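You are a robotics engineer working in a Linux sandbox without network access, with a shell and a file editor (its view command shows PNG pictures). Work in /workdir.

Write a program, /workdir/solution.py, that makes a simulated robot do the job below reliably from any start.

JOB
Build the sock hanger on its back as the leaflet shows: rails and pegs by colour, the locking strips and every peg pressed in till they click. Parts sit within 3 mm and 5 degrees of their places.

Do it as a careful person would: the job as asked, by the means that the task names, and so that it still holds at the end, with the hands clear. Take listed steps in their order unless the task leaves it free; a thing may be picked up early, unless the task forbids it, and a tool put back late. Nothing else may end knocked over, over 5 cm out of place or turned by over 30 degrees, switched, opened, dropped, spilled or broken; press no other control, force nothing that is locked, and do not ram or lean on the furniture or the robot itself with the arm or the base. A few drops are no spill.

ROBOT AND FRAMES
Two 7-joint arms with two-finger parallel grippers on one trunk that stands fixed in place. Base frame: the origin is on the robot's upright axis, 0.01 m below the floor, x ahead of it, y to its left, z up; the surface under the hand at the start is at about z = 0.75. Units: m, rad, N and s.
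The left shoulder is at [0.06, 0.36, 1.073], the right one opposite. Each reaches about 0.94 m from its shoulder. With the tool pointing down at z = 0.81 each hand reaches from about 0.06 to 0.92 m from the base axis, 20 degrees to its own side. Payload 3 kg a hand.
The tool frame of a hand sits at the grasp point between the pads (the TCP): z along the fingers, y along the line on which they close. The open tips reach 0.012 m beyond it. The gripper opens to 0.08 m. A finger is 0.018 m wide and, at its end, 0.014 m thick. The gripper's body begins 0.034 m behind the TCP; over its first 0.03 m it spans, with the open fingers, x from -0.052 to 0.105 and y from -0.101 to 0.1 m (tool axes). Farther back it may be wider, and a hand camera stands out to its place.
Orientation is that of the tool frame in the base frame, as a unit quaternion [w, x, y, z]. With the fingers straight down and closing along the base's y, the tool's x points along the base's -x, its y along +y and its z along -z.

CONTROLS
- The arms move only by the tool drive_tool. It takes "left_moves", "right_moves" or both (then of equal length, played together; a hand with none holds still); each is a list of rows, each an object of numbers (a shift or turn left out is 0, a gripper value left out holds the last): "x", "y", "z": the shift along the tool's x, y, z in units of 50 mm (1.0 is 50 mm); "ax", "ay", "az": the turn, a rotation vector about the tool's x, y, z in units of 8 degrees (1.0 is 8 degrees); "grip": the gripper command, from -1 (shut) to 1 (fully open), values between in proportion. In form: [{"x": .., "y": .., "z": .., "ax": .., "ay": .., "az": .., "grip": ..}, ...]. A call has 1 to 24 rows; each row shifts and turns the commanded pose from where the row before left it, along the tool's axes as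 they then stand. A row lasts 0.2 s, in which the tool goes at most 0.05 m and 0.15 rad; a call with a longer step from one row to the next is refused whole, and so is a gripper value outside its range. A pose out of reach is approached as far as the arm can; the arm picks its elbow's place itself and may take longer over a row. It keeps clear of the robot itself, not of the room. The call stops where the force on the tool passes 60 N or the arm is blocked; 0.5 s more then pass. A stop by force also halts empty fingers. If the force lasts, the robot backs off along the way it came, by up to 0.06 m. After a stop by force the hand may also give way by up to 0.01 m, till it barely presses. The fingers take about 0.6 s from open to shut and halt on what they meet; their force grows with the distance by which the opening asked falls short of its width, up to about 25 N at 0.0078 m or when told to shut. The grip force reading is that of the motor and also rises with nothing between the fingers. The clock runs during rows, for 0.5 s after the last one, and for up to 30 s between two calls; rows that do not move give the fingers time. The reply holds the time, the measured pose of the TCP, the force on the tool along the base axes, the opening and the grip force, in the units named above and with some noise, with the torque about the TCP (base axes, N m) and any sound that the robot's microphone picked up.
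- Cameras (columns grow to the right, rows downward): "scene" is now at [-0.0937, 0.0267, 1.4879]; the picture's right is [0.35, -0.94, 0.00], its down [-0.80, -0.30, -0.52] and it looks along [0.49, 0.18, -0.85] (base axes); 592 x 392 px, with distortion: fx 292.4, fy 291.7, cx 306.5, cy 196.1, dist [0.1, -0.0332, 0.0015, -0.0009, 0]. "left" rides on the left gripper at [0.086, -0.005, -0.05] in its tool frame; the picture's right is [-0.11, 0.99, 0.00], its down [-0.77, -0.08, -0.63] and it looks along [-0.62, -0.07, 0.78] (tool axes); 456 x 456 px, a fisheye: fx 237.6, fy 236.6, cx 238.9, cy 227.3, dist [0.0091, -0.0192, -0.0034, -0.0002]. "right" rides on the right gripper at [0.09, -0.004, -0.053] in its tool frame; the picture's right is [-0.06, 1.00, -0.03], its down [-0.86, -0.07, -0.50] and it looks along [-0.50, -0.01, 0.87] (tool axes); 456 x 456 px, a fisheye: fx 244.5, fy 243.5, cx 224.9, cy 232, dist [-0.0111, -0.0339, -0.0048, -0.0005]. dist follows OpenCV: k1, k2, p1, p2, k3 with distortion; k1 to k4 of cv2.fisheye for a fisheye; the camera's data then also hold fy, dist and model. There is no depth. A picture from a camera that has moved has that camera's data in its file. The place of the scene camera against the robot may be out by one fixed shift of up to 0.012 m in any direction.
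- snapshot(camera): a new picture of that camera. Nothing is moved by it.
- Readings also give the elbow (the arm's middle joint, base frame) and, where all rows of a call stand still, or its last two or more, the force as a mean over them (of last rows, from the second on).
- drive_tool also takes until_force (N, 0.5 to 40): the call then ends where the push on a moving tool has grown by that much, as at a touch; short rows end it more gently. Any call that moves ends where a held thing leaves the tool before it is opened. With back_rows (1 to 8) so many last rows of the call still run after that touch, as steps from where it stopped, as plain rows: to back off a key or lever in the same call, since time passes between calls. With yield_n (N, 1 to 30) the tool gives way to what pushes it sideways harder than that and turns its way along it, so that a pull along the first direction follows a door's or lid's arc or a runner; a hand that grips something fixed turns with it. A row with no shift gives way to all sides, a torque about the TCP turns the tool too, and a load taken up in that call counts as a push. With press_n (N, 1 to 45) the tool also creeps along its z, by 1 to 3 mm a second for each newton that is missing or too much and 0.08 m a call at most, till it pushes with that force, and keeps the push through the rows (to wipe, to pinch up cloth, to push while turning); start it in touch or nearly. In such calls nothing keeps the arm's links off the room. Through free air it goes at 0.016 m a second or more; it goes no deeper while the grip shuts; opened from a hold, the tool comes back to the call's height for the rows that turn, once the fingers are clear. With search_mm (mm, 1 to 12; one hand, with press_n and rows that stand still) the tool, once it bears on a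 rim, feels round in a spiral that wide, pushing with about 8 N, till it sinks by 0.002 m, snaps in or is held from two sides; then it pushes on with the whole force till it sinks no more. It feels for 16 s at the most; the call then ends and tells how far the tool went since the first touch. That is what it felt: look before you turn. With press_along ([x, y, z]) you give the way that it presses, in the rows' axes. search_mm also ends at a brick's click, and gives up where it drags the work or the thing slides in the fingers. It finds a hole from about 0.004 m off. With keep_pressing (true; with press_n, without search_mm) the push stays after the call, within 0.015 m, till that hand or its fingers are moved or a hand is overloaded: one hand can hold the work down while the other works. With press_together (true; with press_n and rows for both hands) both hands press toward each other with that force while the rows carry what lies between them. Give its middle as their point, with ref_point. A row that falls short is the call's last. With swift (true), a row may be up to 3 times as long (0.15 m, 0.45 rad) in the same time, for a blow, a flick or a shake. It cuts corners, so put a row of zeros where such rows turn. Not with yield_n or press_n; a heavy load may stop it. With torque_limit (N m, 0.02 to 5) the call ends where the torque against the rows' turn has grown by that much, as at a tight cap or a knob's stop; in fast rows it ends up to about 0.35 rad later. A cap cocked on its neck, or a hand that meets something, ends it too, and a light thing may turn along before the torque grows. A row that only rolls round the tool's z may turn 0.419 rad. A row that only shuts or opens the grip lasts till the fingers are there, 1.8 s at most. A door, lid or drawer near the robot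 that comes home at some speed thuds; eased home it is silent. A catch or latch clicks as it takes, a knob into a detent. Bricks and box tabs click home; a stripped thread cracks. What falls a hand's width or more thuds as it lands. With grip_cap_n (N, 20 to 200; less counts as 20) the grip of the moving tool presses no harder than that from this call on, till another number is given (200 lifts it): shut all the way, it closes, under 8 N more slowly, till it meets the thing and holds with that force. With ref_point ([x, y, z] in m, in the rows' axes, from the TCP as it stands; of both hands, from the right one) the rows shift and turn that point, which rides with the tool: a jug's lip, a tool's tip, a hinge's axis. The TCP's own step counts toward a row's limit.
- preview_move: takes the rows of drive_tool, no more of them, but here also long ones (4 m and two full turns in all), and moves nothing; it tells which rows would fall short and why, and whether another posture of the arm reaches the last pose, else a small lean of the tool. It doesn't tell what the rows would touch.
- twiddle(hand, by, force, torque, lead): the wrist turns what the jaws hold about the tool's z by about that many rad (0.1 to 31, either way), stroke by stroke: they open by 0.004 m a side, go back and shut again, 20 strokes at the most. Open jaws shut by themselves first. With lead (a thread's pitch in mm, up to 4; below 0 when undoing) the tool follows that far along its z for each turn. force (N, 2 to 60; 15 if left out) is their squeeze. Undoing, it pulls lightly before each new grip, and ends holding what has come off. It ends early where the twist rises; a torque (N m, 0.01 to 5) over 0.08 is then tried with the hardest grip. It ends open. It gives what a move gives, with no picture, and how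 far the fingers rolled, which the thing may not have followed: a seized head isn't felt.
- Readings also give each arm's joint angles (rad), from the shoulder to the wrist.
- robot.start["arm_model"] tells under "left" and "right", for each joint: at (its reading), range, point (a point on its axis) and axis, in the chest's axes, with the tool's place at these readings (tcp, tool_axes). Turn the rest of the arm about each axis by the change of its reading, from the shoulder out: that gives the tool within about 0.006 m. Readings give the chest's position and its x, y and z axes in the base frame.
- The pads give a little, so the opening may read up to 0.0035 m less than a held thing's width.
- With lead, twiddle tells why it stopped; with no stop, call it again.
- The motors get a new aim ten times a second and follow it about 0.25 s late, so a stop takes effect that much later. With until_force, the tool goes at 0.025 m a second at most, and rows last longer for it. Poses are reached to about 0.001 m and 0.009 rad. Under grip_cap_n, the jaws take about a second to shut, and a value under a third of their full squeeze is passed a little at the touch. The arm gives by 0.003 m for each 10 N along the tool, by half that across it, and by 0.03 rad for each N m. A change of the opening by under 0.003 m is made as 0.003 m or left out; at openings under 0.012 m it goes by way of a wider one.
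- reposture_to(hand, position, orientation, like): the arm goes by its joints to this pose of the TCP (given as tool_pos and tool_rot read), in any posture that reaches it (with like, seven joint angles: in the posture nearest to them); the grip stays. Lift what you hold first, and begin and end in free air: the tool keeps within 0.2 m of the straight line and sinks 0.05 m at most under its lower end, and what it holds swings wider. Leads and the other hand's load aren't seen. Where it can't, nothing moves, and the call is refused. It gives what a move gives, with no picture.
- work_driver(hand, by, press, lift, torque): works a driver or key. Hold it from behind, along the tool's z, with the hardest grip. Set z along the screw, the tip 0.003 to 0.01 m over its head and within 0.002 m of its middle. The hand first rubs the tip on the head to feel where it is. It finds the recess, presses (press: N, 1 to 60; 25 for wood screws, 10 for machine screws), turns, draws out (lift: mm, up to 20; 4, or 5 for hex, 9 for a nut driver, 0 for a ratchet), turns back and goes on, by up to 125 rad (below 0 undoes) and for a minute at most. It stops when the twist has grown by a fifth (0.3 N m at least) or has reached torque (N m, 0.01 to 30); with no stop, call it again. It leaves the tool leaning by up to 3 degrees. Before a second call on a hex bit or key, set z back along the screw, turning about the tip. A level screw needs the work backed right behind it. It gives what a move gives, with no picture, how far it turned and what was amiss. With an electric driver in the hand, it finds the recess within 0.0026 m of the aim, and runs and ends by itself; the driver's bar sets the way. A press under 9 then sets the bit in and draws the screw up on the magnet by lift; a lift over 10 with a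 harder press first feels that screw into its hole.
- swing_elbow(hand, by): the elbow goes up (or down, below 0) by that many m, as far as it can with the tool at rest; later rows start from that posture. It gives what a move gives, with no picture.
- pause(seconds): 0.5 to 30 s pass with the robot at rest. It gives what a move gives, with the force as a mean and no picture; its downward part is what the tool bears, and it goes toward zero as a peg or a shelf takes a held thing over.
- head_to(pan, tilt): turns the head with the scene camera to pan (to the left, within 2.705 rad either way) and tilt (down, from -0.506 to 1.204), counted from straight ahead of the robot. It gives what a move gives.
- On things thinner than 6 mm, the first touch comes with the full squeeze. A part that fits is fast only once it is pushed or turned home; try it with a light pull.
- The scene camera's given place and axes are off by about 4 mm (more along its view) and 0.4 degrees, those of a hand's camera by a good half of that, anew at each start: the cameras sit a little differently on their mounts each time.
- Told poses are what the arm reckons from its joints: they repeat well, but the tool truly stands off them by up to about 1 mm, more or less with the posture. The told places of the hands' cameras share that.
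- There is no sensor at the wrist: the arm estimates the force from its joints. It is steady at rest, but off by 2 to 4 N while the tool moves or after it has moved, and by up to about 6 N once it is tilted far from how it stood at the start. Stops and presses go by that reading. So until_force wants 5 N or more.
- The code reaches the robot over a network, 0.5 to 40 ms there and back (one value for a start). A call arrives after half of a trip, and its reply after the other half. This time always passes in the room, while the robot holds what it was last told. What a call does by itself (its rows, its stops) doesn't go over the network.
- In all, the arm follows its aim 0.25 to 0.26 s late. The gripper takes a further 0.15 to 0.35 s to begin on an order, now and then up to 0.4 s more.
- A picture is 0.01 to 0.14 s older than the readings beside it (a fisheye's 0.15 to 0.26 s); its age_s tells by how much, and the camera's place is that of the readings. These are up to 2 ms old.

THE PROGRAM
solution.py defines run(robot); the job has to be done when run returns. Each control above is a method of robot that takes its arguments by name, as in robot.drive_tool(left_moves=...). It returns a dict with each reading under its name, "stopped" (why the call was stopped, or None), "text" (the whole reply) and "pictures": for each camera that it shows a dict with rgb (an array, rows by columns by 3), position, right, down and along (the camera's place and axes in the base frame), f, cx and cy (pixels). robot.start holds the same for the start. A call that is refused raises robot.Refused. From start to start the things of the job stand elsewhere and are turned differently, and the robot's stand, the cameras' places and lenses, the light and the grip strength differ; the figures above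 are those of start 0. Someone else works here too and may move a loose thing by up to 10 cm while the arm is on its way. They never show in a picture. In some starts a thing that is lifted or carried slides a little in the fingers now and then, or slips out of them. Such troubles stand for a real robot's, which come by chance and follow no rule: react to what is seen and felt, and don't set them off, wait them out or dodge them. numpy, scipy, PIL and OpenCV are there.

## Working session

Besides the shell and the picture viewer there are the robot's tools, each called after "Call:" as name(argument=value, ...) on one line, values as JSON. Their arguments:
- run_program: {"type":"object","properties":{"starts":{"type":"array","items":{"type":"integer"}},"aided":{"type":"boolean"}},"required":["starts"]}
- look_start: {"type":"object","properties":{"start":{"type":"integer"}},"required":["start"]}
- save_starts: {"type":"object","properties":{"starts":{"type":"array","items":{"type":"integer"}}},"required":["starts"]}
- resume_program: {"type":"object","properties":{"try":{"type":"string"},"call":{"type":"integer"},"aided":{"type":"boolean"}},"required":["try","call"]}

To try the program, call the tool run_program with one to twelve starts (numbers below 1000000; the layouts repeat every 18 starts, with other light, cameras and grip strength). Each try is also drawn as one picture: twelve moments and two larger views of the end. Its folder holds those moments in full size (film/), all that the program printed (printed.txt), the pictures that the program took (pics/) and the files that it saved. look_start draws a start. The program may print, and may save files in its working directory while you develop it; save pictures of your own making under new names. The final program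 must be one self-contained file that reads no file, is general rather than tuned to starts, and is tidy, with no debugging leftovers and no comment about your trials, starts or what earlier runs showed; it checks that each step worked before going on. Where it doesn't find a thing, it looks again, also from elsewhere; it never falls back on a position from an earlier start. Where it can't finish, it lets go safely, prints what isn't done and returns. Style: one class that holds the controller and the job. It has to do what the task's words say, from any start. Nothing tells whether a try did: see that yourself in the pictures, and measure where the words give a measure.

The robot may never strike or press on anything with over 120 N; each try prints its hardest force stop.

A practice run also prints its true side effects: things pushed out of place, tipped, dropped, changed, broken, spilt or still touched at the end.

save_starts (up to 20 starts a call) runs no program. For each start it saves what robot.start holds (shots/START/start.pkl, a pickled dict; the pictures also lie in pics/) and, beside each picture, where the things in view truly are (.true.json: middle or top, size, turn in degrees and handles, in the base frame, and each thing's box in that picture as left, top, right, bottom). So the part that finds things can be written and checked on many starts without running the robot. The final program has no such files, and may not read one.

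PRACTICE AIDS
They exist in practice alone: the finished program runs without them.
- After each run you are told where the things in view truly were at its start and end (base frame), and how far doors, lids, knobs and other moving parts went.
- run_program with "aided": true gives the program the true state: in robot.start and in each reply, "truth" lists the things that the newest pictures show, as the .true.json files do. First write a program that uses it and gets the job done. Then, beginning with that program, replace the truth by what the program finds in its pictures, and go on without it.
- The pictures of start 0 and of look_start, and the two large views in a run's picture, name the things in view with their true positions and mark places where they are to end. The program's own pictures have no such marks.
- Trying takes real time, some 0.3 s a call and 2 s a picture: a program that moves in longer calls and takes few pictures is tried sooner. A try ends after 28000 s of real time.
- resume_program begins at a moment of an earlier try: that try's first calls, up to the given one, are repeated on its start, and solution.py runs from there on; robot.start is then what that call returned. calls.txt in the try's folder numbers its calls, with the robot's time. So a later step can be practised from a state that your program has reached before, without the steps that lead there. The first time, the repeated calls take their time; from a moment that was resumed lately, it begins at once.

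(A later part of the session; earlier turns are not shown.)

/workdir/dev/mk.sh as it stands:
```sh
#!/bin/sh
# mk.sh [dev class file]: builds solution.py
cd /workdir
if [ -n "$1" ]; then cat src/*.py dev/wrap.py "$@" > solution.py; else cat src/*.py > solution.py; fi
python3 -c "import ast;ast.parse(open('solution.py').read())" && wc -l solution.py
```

```bash
cd /workdir && sed -n 721,1200p src/d_job.py
```

```text
        views, place = [self.look()], inv(self.frame.pose) @ rail.pose
        seen = self.measure(self.frame, views) and self.measure(rail, views, loose=spread(2, 1, 4, 1, 3, 1))
        return seen and close(self.frame.pose @ place, rail.pose, 2.5 * MM, 2 * DEG)

    # ------------------------------------------------------------ a part that has fallen

    def propped(self, shape, pose):
        """Whether a lying shape at this pose has an end off the table, and nothing sunk into it."""
        ends = carry(pose, np.outer((-0.5, 0.5), (shape.size[0], 0, 0)))
        lowest = carry(pose, shape.edges[:, 0] * self.scale)[:, 2].min()
        return ends[:, 2].max() > self.table + 5 * MM and lowest > self.table - 4 * MM and tilt(pose) < 40 * DEG

    def charts_of(self, part, views, within):
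        """Heights with a map each of the part's colour round where it was lost. Known things are left out."""
        copies = [Record(**{**vars(view), "masks": {}}) for view in (*views, self.look("scene"))]
        for view, other in product(copies, self.others(part)):
            if other.colour == part.colour or other is self.leaflet:
                blank_out(view, part.colour, carry(other.pose, other.shape.hull * self.size(other)))
        near = np.hypot(MAP_X[:, None] - part.pose[0, 3], MAP_Y - part.pose[1, 3]) < within + part.shape.size.max() / 2
        return [(z, top_map(copies, [part.colour], z, self.solids(part)) * near)
                for z in self.table + np.arange(8, 63, 9) * MM]

    def lying_fits(self, part, views, charts):
        """Fits of a part that lies on any face, on the table or across other things."""
        outline = np.array([box(part.shape.size.max() / 2, 8 * MM, 0, 0)]) * self.scale
        found = sorted((*matches(chart, outline, 1)[0], z) for z, chart in charts)
        ends = (0, np.pi) if part.kind == "peg" else (0,)
        for (_, x, y, yaw, z), shape, end in product(found[-2:], LYING[part.kind], ends):
            lying = [Record(**{**vars(part), "shape": shape})]
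            starts = [(level(x, y, self.table, yaw + end), spread(6, 6, 0.7, 0.3, 0.3, 8))]
            starts += [(level(x, y, z, yaw + end) @ turn(y=slope * DEG) @ shift(z=-shape.size[2] / 2),
                        spread(6, 6, 6, play, play, 8)) for slope, play in ((0, 0.3), (0, 6), (9, 6), (-9, 6))]
            for guess, loose in starts:
                result = fit(lying, guess, views, self.scale, loose, self.solids(part), (12, 8, 5, 3, 2, 2))
                if guess is starts[0][0] or self.propped(shape, result.pose):
                    yield Record(**vars(result), shape=shape, seat=None)

    def balancing_fits(self, part, views, charts):
        """Fits of a peg that has come to stand on its stem outside the holes."""
        column = cv2.blur(np.min([chart for _, chart in charts], axis=0), (3, 3))
        i, j = np.unravel_index(column.argmax(), column.shape)
        if part.kind == "peg" and column[i, j] > 0.3:
            peg = thing_of("peg", part.colour)
            for floor, turned in product((0, BLOCK[2], FRAME_TOP), UPRIGHT.turns):
                result = fit([peg], shift(MAP_X[i], MAP_Y[j], self.table + floor * self.scale) @ turned, views,
                             self.scale, spread(4, 4, 2, 0.2, 0.2, 15), self.solids(part), LEANING.radii)
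                yield Record(**vars(result), shape=peg.shape, seat=None)

    def hole_fits(self, part, views, place):
        """Fits of a peg that stands, upright or aslant, in a hole near the place."""
        for hole, turned in product(self.free_holes(part), UPRIGHT.turns):
            if norm((site(hole) - place)[:2, 3]) < 30 * MM:
                yield self.standing_fit(part.colour, hole, views, self.solids(part), LEANING, turned)

    def find_again(self, part):
        """Looks for a part that isn't where it should be, and for what it may have shifted."""
        self.load = part.base = part.seat = None
        place = part.pose
        for turned, within in ((0, 0.15), (0, 0.15), (25, 0.3), (-25, 0.3), (0, 0.5), (25, 0.5)):
            views = self.look_round(place, 0.13 if part.kind == "peg" else 0.16, turned)
            for other in self.others(part, self.leaflet, self.tin):
                if not other.base and apart(other.pose, place)[0] < 0.2 and not self.measure(other, views):
                    any(self.measure(other, views, guess, *ROUGHLY) for guess in self.guesses(other, views))
            charts = self.charts_of(part, views, within)
            best = max(*self.lying_fits(part, views, charts[:5]), *self.balancing_fits(part, views, charts[4:]),
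                       *self.hole_fits(part, views, place),
                       key=lambda result: merit(result) - min(tilt(result.pose), 0.1) + 0.2 * bool(result.seat))
            if merit(best) > 0.8 and norm((best.pose - place)[:2, 3]) < 60 * MM:
                part.shape = best.shape
                self.note_seat(part, best.seat, best.pose)
                return
            place = best.pose
        raise Stuck(f"the {part.name} is nowhere to be seen")

    def inland(self, part, pose):
        """How far the part lies within the piece of table that the kit took up at first."""
        corners = carry(pose, box_corners(part.shape.boxes) * self.scale)[:, :2]
        return min(cv2.pointPolygonTest(self.ground, corner.tolist(), True) for corner in corners)

    def free_places(self, part):
        """Where the part can lie: on the table or across the frame."""
        places = [self.frame.pose @ level(x * MM, y * MM, 0, yaw * DEG)
                  for x, y, yaw in product(range(-150, 151, 50), range(-450, 451, 30), range(0, 360, 45))]
        if part.kind != "peg":
            places += [self.frame.pose @ level(0, 0, FRAME_TOP * self.scale, yaw + np.pi / 2 * (part.kind == "strip"))
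                       @ shift(y=y * MM * self.scale) for y, yaw in product(RESTS[part.kind], (0, np.pi))]
        points, half = self.obstacles(part), part.shape.size.max() * self.scale / 2
        needed = np.array([box(half + 15 * MM, 22 * MM, 2 * MM, 0.3)])
        return [place for place in places if box_distance(points, place, needed)[0] > 0
                and (place[2, 3] > self.table + 5 * MM or self.inland(part, place) > 25 * MM)]

    def set_down(self, part):
        """Lays the held part where it is easy to take up. A peg may be let go at a slant, with one end on the table."""
        leans = [UNTURNED]
        if part.shape is SHAPES["peg"]:
            leans = [shift(-30 * MM) @ turn(y=35 * DEG) @ turned for turned in EITHER_WAY]
        elif part.kind == "peg":
            leans += [shift(z=11 * MM) @ turn(y=slope * DEG) for slope in (18, -18)]
        points, gap = self.obstacles(part), self.width(part) + 18 * MM
        plans = []
        for place, lean in product(self.free_places(part), leans):
            home, near = place @ lean @ inv(self.hold), points[norm(points - place[:3, 3], axis=1) < 0.24]
            again = sum(min(self.strain(hand, place @ shift(z=15 * MM), gap, near), AWKWARD / 2) for hand in HANDS)
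            plans.append(Record(cost=self.strain(self.hand, home, gap, near) + again + 3 * tilt(lean), home=home))
        plan = cheapest(plans)
        if plan.cost > 2 * AWKWARD:
            raise Stuck(f"there is no room to lay the {part.name} down")
        self.travel(raised(plan.home, SAG))
        self.touch(plan.home)
        self.let_go(gap)

    def put_by(self, part):
        """Lays the part down, unless it has fallen already, and sees how it lies."""
        if self.holding():
            self.set_down(part)
        self.find_again(part)

    def present(self, part):
        """Holds the part up between the arms. Returns the other hand's grasp on the face that comes next."""
        giving = inv(self.hold @ righting(part.shape, self.scale))
        if part.kind == "peg":
            taking = level(0, 0, 41 * MM * self.scale + 12 * MM, np.pi * (giving[0, 2] < -0.5))
        else:
            taking = level(carry(giving, (82 * MM, 0, 0))[0], 0, 15 * MM, np.pi * (giving[0, 0] > 0))
        meeting, side = shift(0.45, 0, self.table + 0.2), SIDE[self.hand]
        meeting[:3, :3] = Rotation.align_vectors([(0, side, 1), (0, -side, 1)],
                                                 [giving[:3, 2], taking[:3, 2]])[0].as_matrix()
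        self.travel(meeting @ giving)
        return self.pose() @ inv(giving) @ taking

    def shows_top(self, bar):
        return fit([bar], bar.pose, [self.look()], self.scale, spread(4, 4, 3, 2, 2, 3)).marked > 0.1

    def hand_over(self, part):
        """Passes a part that lay on a wrong face to the other hand, a quarter turn nearer to upright.

        Where a bar doesn't show that hand its top, the opposite face is offered instead.
        """
        giver, taker = sorted(HANDS, key=lambda hand: hand != self.hand)
        hold, wide, passed = self.hold, self.width(part) + 20 * MM, False
        sides = [part.shape] + [shape for shape in LYING[part.kind] if part.kind != "peg"
                                and shape is not part.shape and shape.righted is part.shape.righted]
        for lying in sides:
            part.shape = lying
            grasp = self.present(part)
            if not self.holding():
                break
            part.shape, part.pose = lying.righted, part.pose @ righting(lying, self.scale)
            self.hand, self.load, gap = taker, None, self.width(part) + 16 * MM
            self.travel(grasp @ shift(z=0.12), gap)
            if len(sides) == 1 or self.shows_top(part):
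                passed = self.close_on(part, grasp, gap)
            if passed:
                self.hand = giver
                self.let_go(wide, 0.12)
            self.unwind()
            self.use(taker if passed else giver)
            self.load = part
            if passed:
                break
            self.hold, part.shape = hold, lying
        self.unwind()
        return passed

    def make_room(self, part, cost):
        """Moves a loose peg that makes the grip on a fallen one cost that much. Tells whether there was any."""
        loose = [peg for peg in self.things if peg.seat and not peg.done]
        plan = self.best_grip(part, choices=GRIPS_TO_FETCH, ignoring=loose)
        if plan.cost > min(cost, BLOCKED) - SLIGHT:
            return False

        def in_way(seat):
            points = carry(site(seat), SHAPES["peg"].hull * self.scale)
            return box_distance(points, part.pose @ plan.grasp, hand_boxes(plan.gap)).min() < 8 * MM

        peg = next((peg for peg in loose if in_way(peg.seat)), None)
        stands = [stand for stand in self.free(self.stands) if not in_way(stand)]
        if peg and self.direct_plan(peg, stands).cost < BLOCKED:
            self.install(peg, stands)
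        elif peg and self.take(peg, self.best_grip(peg)):
            self.put_by(peg)
        return peg is not None

    def ways_out(self, part, points):
        """The poses to which a part can be slid without pushing anything."""
        for angle in heading(part.pose) + np.arange(0, 360, 45) * DEG:
            for distance in range(5, 81, 5):
                place = shift(np.cos(angle) * distance * MM, np.sin(angle) * distance * MM) @ part.pose
                if self.jostles(part, part.pose, place, points) or self.inland(part, place) < -20 * MM:
                    break
                if distance in (5, 10, 20, 45, 80):
                    yield place

    def draw_clear(self, part, cost):
        """Slides a part, with the shut fingertips on its top, to where a grip costs less. Tells whether it did."""
        points, plans = self.obstacles(part), []
        points = points[norm(points - part.pose[:3, 3], axis=1) < 0.3]
        tops = [level(0, y * MM, part.shape.size[2] * self.scale + 12 * MM, yaw * DEG)
                for y, yaw in product((0, 4, -4), range(0, 360, 90))]
        for place in self.ways_out(part, points):
            after = self.best_grip(part, source=place, choices=PLAIN_GRIPS).cost + 30 * apart(place, part.pose)[0]
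            for hand, top in product(HANDS, tops):
                strain = max(self.strain(hand, pose @ top, 0.0, points) for pose in (part.pose, place))
                plans.append(Record(cost=after + strain + 200 * abs(top[1, 3]) + 0.3 * (hand != self.hand),
                                    hand=hand, top=top, place=place))
        plan = cheapest(plans)
        if plan.cost > min(cost, BLOCKED) - SLIGHT:
            return False
        self.use(plan.hand)
        self.travel(raised(part.pose @ plan.top, SAG), 0.0)
        self.touch(part.pose @ plan.top)
        self.drive([plan.place @ inv(part.pose) @ self.pose()], stride=4 * MM, press_n=8)
        self.lift(SAG)
        part.pose = plan.place
        self.find_again(part)
        return True

    def cart(self, goal, end):
        """Takes the frame by a side, tips it up on one end (1 or -1 along its y) and slides it to the goal."""
        start, gap = self.frame.pose, self.width(self.strips[0]) + 11 * MM
        hinge = shift(y=end * FRAME_HALF[1] * self.scale)
        arc = [hinge @ turn(x=-end * angle * DEG) @ inv(hinge) for angle in range(0, 17, 2)]
        way = [start @ pose for pose in arc] + [goal @ pose for pose in arc[::-1]]
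        here, there = self.obstacles(*self.strips), self.obstacles(*self.group(self.frame))
        handles = [raised(level(*np.array([x, -end * STUD_Y, z * MM]) * self.scale, yaw * DEG), 12 * MM)
                   for x, z, yaw in product((BEAM_X, -BEAM_X), (14, 18, 22), (90, -90))]
        plan = cheapest(Record(cost=self.strain(hand, start @ handle, gap, here) + 200 * (handle[2, 3] - FRAME_TOP)
                               + max(self.strain(hand, pose @ handle, gap, there) for pose in way),
                               hand=hand, handle=handle) for hand, handle in product(HANDS, handles))
        if plan.cost > 2 * AWKWARD:
            raise Stuck("neither hand can move the frame")
        self.use(plan.hand)
        self.travel(raised(start @ plan.handle, LOOK_HEIGHT), gap)
        if self.close_on(self.strips[0], start @ plan.handle, gap):
            self.drive([pose @ plan.handle for pose in way], stride=12 * MM)
            self.let_go(gap)
        self.search(self.frame, [self.look_at(goal, 0.2)])

    def uncover(self, peg):
        """Moves the frame off a peg that has fallen into it, till that peg stands in the block again."""
        place, to_frame = self.frame.pose, inv(self.frame.pose)
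        end = -np.sign((to_frame @ self.block.pose)[1, 3])
        asides = [place @ shift(x * MM, (to_frame @ peg.pose)[1, 3] + end * 0.23) for x in (0, 25, -25)]
        self.cart(max(asides, key=lambda aside: min(self.inland(self.frame, aside), 0)), end)
        self.find_again(peg)
        if not self.over_frame(peg):
            self.install(peg, self.free(self.stands))
        for _ in range(3):
            if not close(self.frame.pose, place, 15 * MM, 8 * DEG):
                self.cart(place, end)
        if not peg.seat:
            raise Stuck(f"the {peg.name} is lodged in the frame")

    def ease(self, part):
        """Makes a part that is hemmed in easier to get at. Tells whether anything was moved."""
        cost = self.best_grip(part, choices=GRIPS_TO_FETCH).cost
        trapped = part.kind == "peg" and cost > AWKWARD
        flat = part.pose[2, 3] < self.table + 8 * MM and tilt(part.pose) < 15 * DEG
        if (trapped and self.make_room(part, cost)) or (flat and cost > AWKWARD / 2 and self.draw_clear(part, cost)):
            return True
        if trapped and self.over_frame(part):
            self.uncover(part)
            return True
        return False

    def retrieve(self, part, seats):
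        """Takes up a part that lies on a wrong face. Returns a plan once it is held the right way up."""
        to_pass, to_fetch = (self.best_grip(part, choices=choices) for choices in (GRIPS_TO_PASS_ON, GRIPS_TO_FETCH))
        passing = to_pass.cost < to_fetch.cost + SLIGHT
        if not self.take(part, to_pass if passing else to_fetch):
            return None
        while passing and part.shape.righted:
            passing = self.holding() and self.hand_over(part)
        plan = self.plan_as_held(seats) if passing else None
        if plan is None:
            self.put_by(part)
        return plan

    # ------------------------------------------------------------ the steps

    def pick_up(self, part, seats):
        """Returns the plan for the part if it got into a hand, else None."""
        if part.shape is not SHAPES["peg"] and self.ease(part):
            return None
        if part.shape.righted:
            return self.retrieve(part, seats)
        plan = self.plan_for(part, seats)
        return plan if self.take(part, plan) else None

    def install(self, part, seats):
        """Puts a part into one of the seats. Where a peg doesn't click in its own rail, the next seat is tried."""
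        untried, firm = list(seats), False
        for _ in range(30):
            if part.done:
                return
            if not self.load:
                misses = int(part.kind == "peg" and not part.seat)  # a peg that has lain is felt for, as after a miss
                plan, first_hold = self.pick_up(part, self.free(untried, part)), self.hold
                if plan is None:
                    continue
            firm |= untried == [plan.seat]
            self.clicked, hold = False, self.hold
            inside = self.holding() and (self.seat_peg(part, plan, firm, misses) if part.kind == "peg"
                                         else self.seat_bar(part, plan))
            misses = 0 if inside else misses + 1
            if self.clicked or (inside and part.kind != "peg"):
                self.leave(part, plan)
                part.done = self.lies_flush(part) if part.kind == "rail" else self.clicked or self.press_home(part)
                if not part.done:
                    self.find_again(part)
            elif not self.holding():
                self.find_again(part)
            elif inside and plan.seat in seats and plan.seat.holder is self.block:
                self.leave(part, plan)
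                return
            elif inside:
                rest = [seat for seat in self.free(untried) if seat is not plan.seat] or self.free(seats)
                onward = self.onward_plan(rest)
                if onward.cost > SLIGHT or apart(inv(self.hold), inv(first_hold))[0] > 5 * MM:
                    self.leave(part, plan)
                    untried = rest
                elif self.draw_out(part, plan.seat):
                    untried, plan = rest, onward
            elif self.draw_out(part, plan.seat):
                if apart(self.hold, hold)[1] > ASLANT:
                    plan, misses = self.plan_as_held([plan.seat]), 0
                if plan is None or misses == (len(NUDGES) if part.kind == "peg" else 3):
                    self.put_by(part)
        if not part.done:
            raise Stuck(f"the {part.name} won't go home")

    def next_part(self, step):
        """The part of this step that is easiest to put in, and the seats that it may take."""
        choices = [(part, [seat for seat in self.free(step) if (seat.kind, seat.colour) == (part.kind, part.colour)])
                   for part in self.things if not part.done]
        return min((choice for choice in choices if choice[1]), key=lambda choice: self.direct_plan(*choice).cost)

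    def withdraw(self):
        """Lays down what is still held and takes both hands clear of the work."""
        if self.load and self.holding():
            with suppress(Stuck, self.robot.Refused):
                self.set_down(self.load)
        for self.hand in sorted(HANDS, key=lambda hand: hand != self.hand):
            with suppress(Stuck, self.robot.Refused):
                if self.load:
                    self.touch(at_height(self.pose(), self.table + SAG))
                    self.let_go(self.read("finger_gap") + 8 * MM)
                if self.pose()[2, 3] < self.table + 0.25:
                    self.park()

    def build(self):
        try:
            self.survey()
            for step in self.steps:
                while self.free(step):
                    self.install(*self.next_part(step))
                if step[0].kind == "peg":
                    self.check_row(step)
            print("The sock hanger is built.")
        except (Stuck, self.robot.Refused) as trouble:
            missing = [f"{seat.colour} {seat.kind}" for step in self.steps for seat in step
                       if not any(part.done and part.seat is seat for part in self.things)]
            print(f"Stopped: {trouble}. Not put in: {', '.join(missing) or 'all parts'}.")
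        finally:
            self.withdraw()


def run(robot):
    HangerBuilder(robot).build()
```

```bash
cd /workdir && cp -r src tmp/src_v13 && sh dev/mk.sh && grep -n "truth\|pickle\|open(" solution.py; python3 -m pyflakes solution.py 2>&1 | head
```

```text
1778 solution.py
python3.13: No module named pyflakes
```

Call:
run_program(starts=[1008,1009,1010,1011,1012,1013,1014,1015,1016])

```text
start 1008: the program ran to its end; ended at 761 s after 480 calls; force stops 0; side effects: none; picture: runs/057_start1008/film.png
truly, at the start (base frame, m): hanger frame middle [0.444, 0.271, 0.764], turned -76.0 degrees; blue rail middle [0.283, 0.266, 0.757], turned 6.0 degrees; yellow rail middle [0.416, 0.62, 0.757], turned -85.0 degrees; green rail middle [0.394, 0.782, 0.757], turned 108.0 degrees; pink rail middle [0.311, 0.467, 0.757], turned -82.0 degrees; blue swivel peg middle [0.411, -0.103, 0.795], turned 29.0 degrees; blue swivel peg middle [0.468, -0.09, 0.795], turned 70.0 degrees; blue swivel peg middle [0.514, -0.025, 0.795], turned -180.0 degrees; yellow swivel peg middle [0.537, -0.13, 0.795], turned 77.0 degrees; yellow swivel peg middle [0.388, 0.001, 0.795], turned 52.0 degrees; yellow swivel peg middle [0.445, 0.014, 0.795], turned -91.0 degrees; green swivel peg middle [0.502, 0.027, 0.795], turned 25.0 degrees; green swivel peg middle [0.456, -0.038, 0.795], turned 104.0 degrees; green swivel peg middle [0.525, -0.077, 0.795], turned -5.0 degrees; pink swivel peg middle [0.399, -0.051, 0.795], turned -169.0 degrees; pink swivel peg middle [0.422, -0.155, 0.795], turned 166.0 degrees
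truly, at the end (base frame, m): hanger frame middle [0.442, 0.27, 0.764], turned -76.0 degrees; blue rail middle [0.414, 0.381, 0.765], turned -76.0 degrees; yellow rail middle [0.433, 0.308, 0.765], turned -77.0 degrees; green rail middle [0.451, 0.233, 0.765], turned 104.0 degrees; pink rail middle [0.468, 0.158, 0.765], turned -76.0 degrees; blue swivel peg middle [0.361, 0.368, 0.801], turned -77.0 degrees; blue swivel peg middle [0.414, 0.381, 0.801], turned 103.0 degrees; blue swivel peg middle [0.468, 0.394, 0.802], turned -76.0 degrees; yellow swivel peg middle [0.379, 0.295, 0.802], turned 104.0 degrees; yellow swivel peg middle [0.433, 0.307, 0.801], turned 103.0 degrees; yellow swivel peg middle [0.487, 0.32, 0.801], turned -76.0 degrees; green swivel peg middle [0.505, 0.246, 0.801], turned 104.0 degrees; green swivel peg middle [0.451, 0.232, 0.802], turned 103.0 degrees; green swivel peg middle [0.397, 0.219, 0.801], turned 104.0 degrees; pink swivel peg middle [0.415, 0.146, 0.802], turned -76.0 degrees; pink swivel peg middle [0.468, 0.158, 0.801], turned -76.0 degrees
The sock hanger is built.

start 1009: the program ran to its end; ended at 877 s after 604 calls; force stops 0; side effects: none; picture: runs/057_start1009/film.png
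truly, at the start (base frame, m): hanger frame middle [0.561, 0.07, 0.763], turned -83.0 degrees; blue rail middle [0.7, 0.14, 0.756], turned -1.0 degrees; yellow rail middle [0.43, 0.105, 0.756], turned -176.0 degrees; green rail middle [0.667, 0.524, 0.756], turned -46.0 degrees; pink rail middle [0.57, 0.326, 0.756], turned -98.0 degrees; blue swivel peg middle [0.714, -0.176, 0.791], turned 82.0 degrees; blue swivel peg middle [0.6, -0.147, 0.791], turned -168.0 degrees; blue swivel peg middle [0.539, -0.223, 0.791], turned 63.0 degrees; yellow swivel peg middle [0.57, -0.185, 0.791], turned 65.0 degrees; yellow swivel peg middle [0.672, -0.143, 0.791], turned 117.0 degrees; yellow swivel peg middle [0.683, -0.214, 0.791], turned 147.0 degrees; green swivel peg middle [0.642, -0.181, 0.791], turned 86.0 degrees; green swivel peg middle [0.611, -0.219, 0.791], turned 176.0 degrees; green swivel peg middle [0.623, -0.29, 0.791], turned -58.0 degrees; pink swivel peg middle [0.63, -0.11, 0.791], turned -147.0 degrees; pink swivel peg middle [0.653, -0.252, 0.791], turned -165.0 degrees
truly, at the end (base frame, m): hanger frame middle [0.559, 0.069, 0.763], turned -82.0 degrees; blue rail middle [0.546, 0.173, 0.764], turned 98.0 degrees; yellow rail middle [0.555, 0.103, 0.764], turned -82.0 degrees; green rail middle [0.564, 0.034, 0.764], turned -82.0 degrees; pink rail middle [0.574, -0.034, 0.764], turned -82.0 degrees; blue swivel peg middle [0.596, 0.18, 0.796], turned 97.0 degrees; blue swivel peg middle [0.546, 0.173, 0.796], turned -83.0 degrees; blue swivel peg middle [0.496, 0.167, 0.796], turned 97.0 degrees; yellow swivel peg middle [0.505, 0.097, 0.796], turned 98.0 degrees; yellow swivel peg middle [0.555, 0.103, 0.796], turned 97.0 degrees; yellow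 swivel peg middle [0.605, 0.11, 0.796], turned 98.0 degrees; green swivel peg middle [0.514, 0.027, 0.796], turned 98.0 degrees; green swivel peg middle [0.564, 0.034, 0.796], turned -82.0 degrees; green swivel peg middle [0.614, 0.041, 0.796], turned -82.0 degrees; pink swivel peg middle [0.524, -0.041, 0.797], turned 97.0 degrees; pink swivel peg middle [0.573, -0.034, 0.796], turned -82.0 degrees
The sock hanger is built.

start 1010: the program ran to its end; ended at 1241 s after 753 calls; force stops 1, the hardest at 60 N; side effects: none; picture: runs/057_start1010/film.png
truly, at the start (base frame, m): hanger frame middle [0.671, 0.154, 0.753], turned 88.0 degrees; blue rail middle [0.62, 0.418, 0.747], turned 109.0 degrees; yellow rail middle [0.831, 0.146, 0.747], turned 2.0 degrees; green rail middle [0.594, 0.489, 0.747], turned -84.0 degrees; pink rail middle [0.504, 0.189, 0.747], turned -166.0 degrees; blue swivel peg middle [0.566, -0.205, 0.783], turned -54.0 degrees; blue swivel peg middle [0.536, -0.246, 0.783], turned 131.0 degrees; blue swivel peg middle [0.641, -0.197, 0.783], turned -123.0 degrees; yellow swivel peg middle [0.491, -0.213, 0.783], turned -73.0 degrees; yellow swivel peg middle [0.521, -0.172, 0.783], turned -57.0 degrees; yellow swivel peg middle [0.596, -0.164, 0.783], turned 164.0 degrees; green swivel peg middle [0.551, -0.131, 0.783], turned 67.0 degrees; green swivel peg middle [0.581, -0.09, 0.783], turned -88.0 degrees; green swivel peg middle [0.625, -0.123, 0.783], turned 30.0 degrees; pink swivel peg middle [0.67, -0.156, 0.783], turned 117.0 degrees; pink swivel peg middle [0.611, -0.237, 0.783], turned -11.0 degrees
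truly, at the end (base frame, m): hanger frame middle [0.678, 0.148, 0.753], turned 87.0 degrees; blue rail middle [0.674, 0.039, 0.755], turned 87.0 degrees; yellow rail middle [0.677, 0.112, 0.755], turned 87.0 degrees; green rail middle [0.68, 0.184, 0.755], turned -93.0 degrees; pink rail middle [0.684, 0.257, 0.755], turned -93.0 degrees; blue swivel peg middle [0.726, 0.037, 0.788], turned -93.0 degrees; blue swivel peg middle [0.674, 0.039, 0.788], turned -94.0 degrees; blue swivel peg middle [0.621, 0.042, 0.789], turned -93.0 degrees; yellow swivel peg middle [0.73, 0.109, 0.789], turned 87.0 degrees; yellow swivel peg middle [0.677, 0.112, 0.789], turned -94.0 degrees; yellow swivel peg middle [0.625, 0.115, 0.788], turned -92.0 degrees; green swivel peg middle [0.627, 0.187, 0.788], turned 87.0 degrees; green swivel peg middle [0.68, 0.184, 0.788], turned -93.0 degrees; green swivel peg middle [0.733, 0.181, 0.789], turned 86.0 degrees; pink swivel peg middle [0.632, 0.26, 0.788], turned 87.0 degrees; pink swivel peg middle [0.685, 0.257, 0.789], turned -93.0 degrees
The sock hanger is built.

start 1011: the program ran to its end; ended at 734 s after 481 calls; force stops 0; side effects: none; picture: runs/057_start1011/film.png
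truly, at the start (base frame, m): hanger frame middle [0.477, 0.004, 0.754], turned 88.0 degrees; blue rail middle [0.501, 0.206, 0.747], turned -81.0 degrees; yellow rail middle [0.436, 0.292, 0.747], turned -95.0 degrees; green rail middle [0.48, 0.38, 0.747], turned -102.0 degrees; pink rail middle [0.625, -0.015, 0.747], turned -7.0 degrees; blue swivel peg middle [0.566, -0.378, 0.781], turned 137.0 degrees; blue swivel peg middle [0.492, -0.247, 0.781], turned 106.0 degrees; blue swivel peg middle [0.609, -0.323, 0.781], turned -129.0 degrees; yellow swivel peg middle [0.499, -0.293, 0.781], turned -44.0 degrees; yellow swivel peg middle [0.601, -0.276, 0.781], turned -82.0 degrees; yellow swivel peg middle [0.55, -0.285, 0.781], turned 77.0 degrees; green swivel peg middle [0.558, -0.331, 0.781], turned -81.0 degrees; green swivel peg middle [0.617, -0.369, 0.781], turned 107.0 degrees; green swivel peg middle [0.543, -0.239, 0.781], turned 61.0 degrees; pink swivel peg middle [0.594, -0.23, 0.781], turned 71.0 degrees; pink swivel peg middle [0.507, -0.34, 0.781], turned -132.0 degrees
truly, at the end (base frame, m): hanger frame middle [0.47, -0.005, 0.754], turned 89.0 degrees; blue rail middle [0.468, -0.107, 0.755], turned -91.0 degrees; yellow rail middle [0.469, -0.04, 0.755], turned -91.0 degrees; green rail middle [0.47, 0.028, 0.755], turned -91.0 degrees; pink rail middle [0.471, 0.096, 0.755], turned 89.0 degrees; blue swivel peg middle [0.419, -0.106, 0.786], turned 89.0 degrees; blue swivel peg middle [0.468, -0.107, 0.786], turned 89.0 degrees; blue swivel peg middle [0.517, -0.109, 0.786], turned -91.0 degrees; yellow swivel peg middle [0.42, -0.039, 0.786], turned -91.0 degrees; yellow swivel peg middle [0.469, -0.04, 0.786], turned -91.0 degrees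; yellow swivel peg middle [0.518, -0.041, 0.786], turned 89.0 degrees; green swivel peg middle [0.421, 0.029, 0.786], turned -92.0 degrees; green swivel peg middle [0.47, 0.028, 0.786], turned 89.0 degrees; green swivel peg middle [0.519, 0.027, 0.786], turned 89.0 degrees; pink swivel peg middle [0.52, 0.095, 0.786], turned 89.0 degrees; pink swivel peg middle [0.471, 0.096, 0.786], turned -91.0 degrees
The sock hanger is built.

start 1012: the program ran to its end; ended at 757 s after 522 calls; force stops 0; side effects: none; picture: runs/057_start1012/film.png
truly, at the start (base frame, m): hanger frame middle [0.512, -0.148, 0.747], turned -109.0 degrees; blue rail middle [0.538, 0.12, 0.74], turned -113.0 degrees; yellow rail middle [0.663, 0.331, 0.74], turned -74.0 degrees; green rail middle [0.646, -0.01, 0.74], turned 75.0 degrees; pink rail middle [0.55, 0.195, 0.74], turned 66.0 degrees; blue swivel peg middle [0.474, -0.432, 0.775], turned -124.0 degrees; blue swivel peg middle [0.483, -0.361, 0.775], turned -28.0 degrees; blue swivel peg middle [0.465, -0.503, 0.775], turned -1.0 degrees; yellow swivel peg middle [0.514, -0.405, 0.775], turned 140.0 degrees; yellow swivel peg middle [0.365, -0.444, 0.775], turned 111.0 degrees; yellow swivel peg middle [0.435, -0.46, 0.775], turned 14.0 degrees; green swivel peg middle [0.444, -0.389, 0.775], turned -114.0 degrees; green swivel peg middle [0.544, -0.448, 0.775], turned 139.0 degrees; green swivel peg middle [0.404, -0.416, 0.775], turned 12.0 degrees; pink swivel peg middle [0.425, -0.531, 0.775], turned -73.0 degrees; pink swivel peg middle [0.505, -0.476, 0.775], turned 121.0 degrees
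truly, at the end (base frame, m): hanger frame middle [0.509, -0.146, 0.747], turned -107.0 degrees; blue rail middle [0.539, -0.046, 0.748], turned -107.0 degrees; yellow rail middle [0.519, -0.112, 0.748], turned -107.0 degrees; green rail middle [0.499, -0.179, 0.748], turned 73.0 degrees; pink rail middle [0.479, -0.246, 0.748], turned 73.0 degrees; blue swivel peg middle [0.491, -0.031, 0.78], turned -107.0 degrees; blue swivel peg middle [0.539, -0.046, 0.78], turned -107.0 degrees; blue swivel peg middle [0.587, -0.061, 0.78], turned 73.0 degrees; yellow swivel peg middle [0.471, -0.097, 0.78], turned 72.0 degrees; yellow swivel peg middle [0.519, -0.112, 0.78], turned 73.0 degrees; yellow swivel peg middle [0.567, -0.127, 0.78], turned 74.0 degrees; green swivel peg middle [0.547, -0.193, 0.78], turned -108.0 degrees; green swivel peg middle [0.499, -0.179, 0.78], turned 73.0 degrees; green swivel peg middle [0.451, -0.164, 0.78], turned 73.0 degrees; pink swivel peg middle [0.527, -0.26, 0.781], turned -107.0 degrees; pink swivel peg middle [0.479, -0.246, 0.78], turned 73.0 degrees
The sock hanger is built.

start 1013: the program ran to its end; ended at 773 s after 488 calls; force stops 0; side effects: none; picture: runs/057_start1013/film.png
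truly, at the start (base frame, m): hanger frame middle [0.538, 0.103, 0.763], turned -98.0 degrees; blue rail middle [0.477, 0.45, 0.756], turned -105.0 degrees; yellow rail middle [0.402, 0.266, 0.756], turned -4.0 degrees; green rail middle [0.747, 0.138, 0.756], turned 2.0 degrees; pink rail middle [0.591, 0.315, 0.756], turned -103.0 degrees; blue swivel peg middle [0.597, -0.19, 0.792], turned -88.0 degrees; blue swivel peg middle [0.647, -0.294, 0.792], turned -150.0 degrees; blue swivel peg middle [0.542, -0.187, 0.792], turned 43.0 degrees; yellow swivel peg middle [0.536, -0.288, 0.792], turned 99.0 degrees; yellow swivel peg middle [0.539, -0.237, 0.792], turned -48.0 degrees; yellow swivel peg middle [0.591, -0.291, 0.792], turned 95.0 degrees; green swivel peg middle [0.594, -0.24, 0.792], turned 11.0 degrees; green swivel peg middle [0.652, -0.193, 0.792], turned 2.0 degrees; green swivel peg middle [0.544, -0.137, 0.792], turned 39.0 degrees; pink swivel peg middle [0.655, -0.143, 0.792], turned -18.0 degrees; pink swivel peg middle [0.6, -0.14, 0.792], turned -5.0 degrees
truly, at the end (base frame, m): hanger frame middle [0.534, 0.101, 0.763], turned -97.0 degrees; blue rail middle [0.546, 0.21, 0.764], turned -97.0 degrees; yellow rail middle [0.538, 0.137, 0.764], turned 83.0 degrees; green rail middle [0.529, 0.065, 0.764], turned 83.0 degrees; pink rail middle [0.52, -0.007, 0.764], turned -97.0 degrees; blue swivel peg middle [0.494, 0.216, 0.799], turned -97.0 degrees; blue swivel peg middle [0.546, 0.21, 0.798], turned -97.0 degrees; blue swivel peg middle [0.598, 0.203, 0.799], turned 84.0 degrees; yellow swivel peg middle [0.59, 0.131, 0.798], turned -97.0 degrees; yellow swivel peg middle [0.538, 0.137, 0.798], turned -98.0 degrees; yellow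 swivel peg middle [0.486, 0.144, 0.799], turned 82.0 degrees; green swivel peg middle [0.581, 0.059, 0.798], turned -97.0 degrees; green swivel peg middle [0.529, 0.065, 0.799], turned -97.0 degrees; green swivel peg middle [0.477, 0.071, 0.798], turned 83.0 degrees; pink swivel peg middle [0.468, 0.0, 0.798], turned -98.0 degrees; pink swivel peg middle [0.521, -0.007, 0.798], turned -97.0 degrees
The sock hanger is built.

start 1014: the program ran to its end; ended at 779 s after 537 calls; force stops 0; side effects: none; picture: runs/057_start1014/film.png
truly, at the start (base frame, m): hanger frame middle [0.491, 0.119, 0.764], turned -84.0 degrees; blue rail middle [0.514, 0.431, 0.757], turned -90.0 degrees; yellow rail middle [0.653, 0.047, 0.757], turned -12.0 degrees; green rail middle [0.61, 0.541, 0.757], turned -65.0 degrees; pink rail middle [0.338, 0.134, 0.757], turned 2.0 degrees; blue swivel peg middle [0.504, -0.199, 0.794], turned 37.0 degrees; blue swivel peg middle [0.392, -0.157, 0.794], turned -97.0 degrees; blue swivel peg middle [0.479, -0.082, 0.794], turned -67.0 degrees; yellow swivel peg middle [0.582, -0.201, 0.794], turned -44.0 degrees; yellow swivel peg middle [0.548, -0.161, 0.794], turned 31.0 degrees; yellow swivel peg middle [0.46, -0.237, 0.794], turned -146.0 degrees; green swivel peg middle [0.426, -0.197, 0.794], turned 16.0 degrees; green swivel peg middle [0.495, -0.276, 0.794], turned 124.0 degrees; green swivel peg middle [0.538, -0.239, 0.794], turned -97.0 degrees; pink swivel peg middle [0.513, -0.122, 0.794], turned -64.0 degrees; pink swivel peg middle [0.436, -0.12, 0.794], turned 112.0 degrees
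truly, at the end (base frame, m): hanger frame middle [0.49, 0.118, 0.764], turned -84.0 degrees; blue rail middle [0.478, 0.23, 0.765], turned -84.0 degrees; yellow rail middle [0.486, 0.155, 0.765], turned 96.0 degrees; green rail middle [0.493, 0.081, 0.765], turned -84.0 degrees; pink rail middle [0.502, 0.005, 0.765], turned 96.0 degrees; blue swivel peg middle [0.424, 0.225, 0.8], turned 96.0 degrees; blue swivel peg middle [0.478, 0.23, 0.8], turned -84.0 degrees; blue swivel peg middle [0.532, 0.236, 0.8], turned -85.0 degrees; yellow swivel peg middle [0.54, 0.161, 0.8], turned 96.0 degrees; yellow swivel peg middle [0.486, 0.155, 0.8], turned 97.0 degrees; yellow swivel peg middle [0.432, 0.149, 0.8], turned -83.0 degrees; green swivel peg middle [0.439, 0.075, 0.8], turned 96.0 degrees; green swivel peg middle [0.493, 0.081, 0.8], turned -83.0 degrees; green swivel peg middle [0.547, 0.087, 0.8], turned -84.0 degrees; pink swivel peg middle [0.555, 0.011, 0.8], turned -84.0 degrees; pink swivel peg middle [0.502, 0.005, 0.8], turned 97.0 degrees
The sock hanger is built.

start 1015: the program ran to its end; ended at 927 s after 616 calls; force stops 0; side effects: none; picture: runs/057_start1015/film.png
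truly, at the start (base frame, m): hanger frame middle [0.63, 0.185, 0.759], turned -83.0 degrees; blue rail middle [0.502, 0.457, 0.753], turned -55.0 degrees; yellow rail middle [0.452, 0.148, 0.753], turned 11.0 degrees; green rail middle [0.68, 0.374, 0.753], turned -66.0 degrees; pink rail middle [0.481, 0.347, 0.753], turned -82.0 degrees; blue swivel peg middle [0.714, -0.076, 0.786], turned 40.0 degrees; blue swivel peg middle [0.709, -0.007, 0.786], turned -24.0 degrees; blue swivel peg middle [0.788, -0.134, 0.786], turned 177.0 degrees; yellow swivel peg middle [0.677, -0.048, 0.786], turned -50.0 degrees; yellow swivel peg middle [0.682, -0.117, 0.786], turned -141.0 degrees; yellow swivel peg middle [0.746, -0.036, 0.786], turned -12.0 degrees; green swivel peg middle [0.751, -0.105, 0.786], turned -124.0 degrees; green swivel peg middle [0.82, -0.094, 0.786], turned 5.0 degrees; green swivel peg middle [0.645, -0.088, 0.786], turned -74.0 degrees; pink swivel peg middle [0.756, -0.175, 0.786], turned 170.0 degrees; pink swivel peg middle [0.719, -0.146, 0.786], turned -158.0 degrees
truly, at the end (base frame, m): hanger frame middle [0.622, 0.176, 0.759], turned -83.0 degrees; blue rail middle [0.611, 0.277, 0.76], turned -83.0 degrees; yellow rail middle [0.618, 0.21, 0.76], turned 97.0 degrees; green rail middle [0.626, 0.142, 0.76], turned -83.0 degrees; pink rail middle [0.634, 0.076, 0.76], turned -83.0 degrees; blue swivel peg middle [0.562, 0.271, 0.792], turned 97.0 degrees; blue swivel peg middle [0.611, 0.277, 0.791], turned 98.0 degrees; blue swivel peg middle [0.659, 0.282, 0.792], turned 97.0 degrees; yellow swivel peg middle [0.666, 0.215, 0.791], turned -83.0 degrees; yellow swivel peg middle [0.618, 0.21, 0.792], turned -83.0 degrees;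 yellow swivel peg middle [0.569, 0.204, 0.793], turned -84.0 degrees; green swivel peg middle [0.578, 0.137, 0.791], turned -83.0 degrees; green swivel peg middle [0.626, 0.143, 0.791], turned -83.0 degrees; green swivel peg middle [0.675, 0.148, 0.793], turned -83.0 degrees; pink swivel peg middle [0.585, 0.07, 0.791], turned 96.0 degrees; pink swivel peg middle [0.634, 0.076, 0.791], turned 97.0 degrees
The sock hanger is built.

start 1016: the program ran to its end; ended at 805 s after 503 calls; force stops 0; side effects: none; picture: runs/057_start1016/film.png
truly, at the start (base frame, m): hanger frame middle [0.572, -0.08, 0.753], turned 78.0 degrees; blue rail middle [0.724, 0.249, 0.746], turned -120.0 degrees; yellow rail middle [0.589, 0.139, 0.746], turned -88.0 degrees; green rail middle [0.716, 0.392, 0.746], turned -157.0 degrees; pink rail middle [0.684, 0.218, 0.746], turned -120.0 degrees; blue swivel peg middle [0.545, -0.337, 0.781], turned -115.0 degrees; blue swivel peg middle [0.475, -0.426, 0.781], turned -90.0 degrees; blue swivel peg middle [0.591, -0.394, 0.781], turned -109.0 degrees; yellow swivel peg middle [0.552, -0.288, 0.781], turned -168.0 degrees; yellow swivel peg middle [0.583, -0.443, 0.781], turned -76.0 degrees; yellow swivel peg middle [0.599, -0.345, 0.781], turned 65.0 degrees; green swivel peg middle [0.537, -0.386, 0.781], turned -144.0 degrees; green swivel peg middle [0.606, -0.296, 0.781], turned -136.0 degrees; green swivel peg middle [0.498, -0.279, 0.781], turned -143.0 degrees; pink swivel peg middle [0.491, -0.328, 0.781], turned 129.0 degrees; pink swivel peg middle [0.483, -0.377, 0.781], turned 103.0 degrees
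truly, at the end (base frame, m): hanger frame middle [0.567, -0.079, 0.753], turned 79.0 degrees; blue rail middle [0.548, -0.184, 0.754], turned -101.0 degrees; yellow rail middle [0.561, -0.114, 0.754], turned -101.0 degrees; green rail middle [0.574, -0.044, 0.754], turned -101.0 degrees; pink rail middle [0.587, 0.026, 0.754], turned -101.0 degrees; blue swivel peg middle [0.498, -0.175, 0.788], turned -101.0 degrees; blue swivel peg middle [0.548, -0.185, 0.788], turned -101.0 degrees; blue swivel peg middle [0.599, -0.194, 0.788], turned -100.0 degrees; yellow swivel peg middle [0.51, -0.105, 0.787], turned 79.0 degrees; yellow swivel peg middle [0.561, -0.114, 0.787], turned -100.0 degrees; yellow swivel peg middle [0.612, -0.124, 0.788], turned 79.0 degrees; green swivel peg middle [0.523, -0.034, 0.788], turned 79.0 degrees; green swivel peg middle [0.574, -0.044, 0.788], turned -101.0 degrees; green swivel peg middle [0.625, -0.053, 0.787], turned -101.0 degrees; pink swivel peg middle [0.536, 0.036, 0.788], turned 79.0 degrees; pink swivel peg middle [0.587, 0.026, 0.787], turned 79.0 degrees
The sock hanger is built.
```

```bash
cd /workdir && ls runs/057_start1010 runs/057_start1010/film; head -5 runs/057_start1010/calls.txt | cut -c1-300; for d in runs/057_*; do echo $d $(grep -o -i "thud\|left the tool\|snap\b\|click\|stopped[^;]*" $d/calls.txt | sort | uniq -c | tr '\n' ' '); done
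```

```text
runs/057_start1010:
calls.txt
film
film.png
pics
printed.txt
solution.py

runs/057_start1010/film:
00_0s.png
01_28s.png
02_81s.png
03_136s.png
04_214s.png
05_304s.png
06_455s.png
07_625s.png
08_772s.png
09_908s.png
10_1092s.png
11_1241s.png
1 5.1 s drive_tool
2 6.7 s reposture_to
3 11.4 s drive_tool
4 13.2 s reposture_to
5 13.2 s snapshot
runs/057_start1008
runs/057_start1009
runs/057_start1010
runs/057_start1011
runs/057_start1012
runs/057_start1013
runs/057_start1014
runs/057_start1015
runs/057_start1016
```

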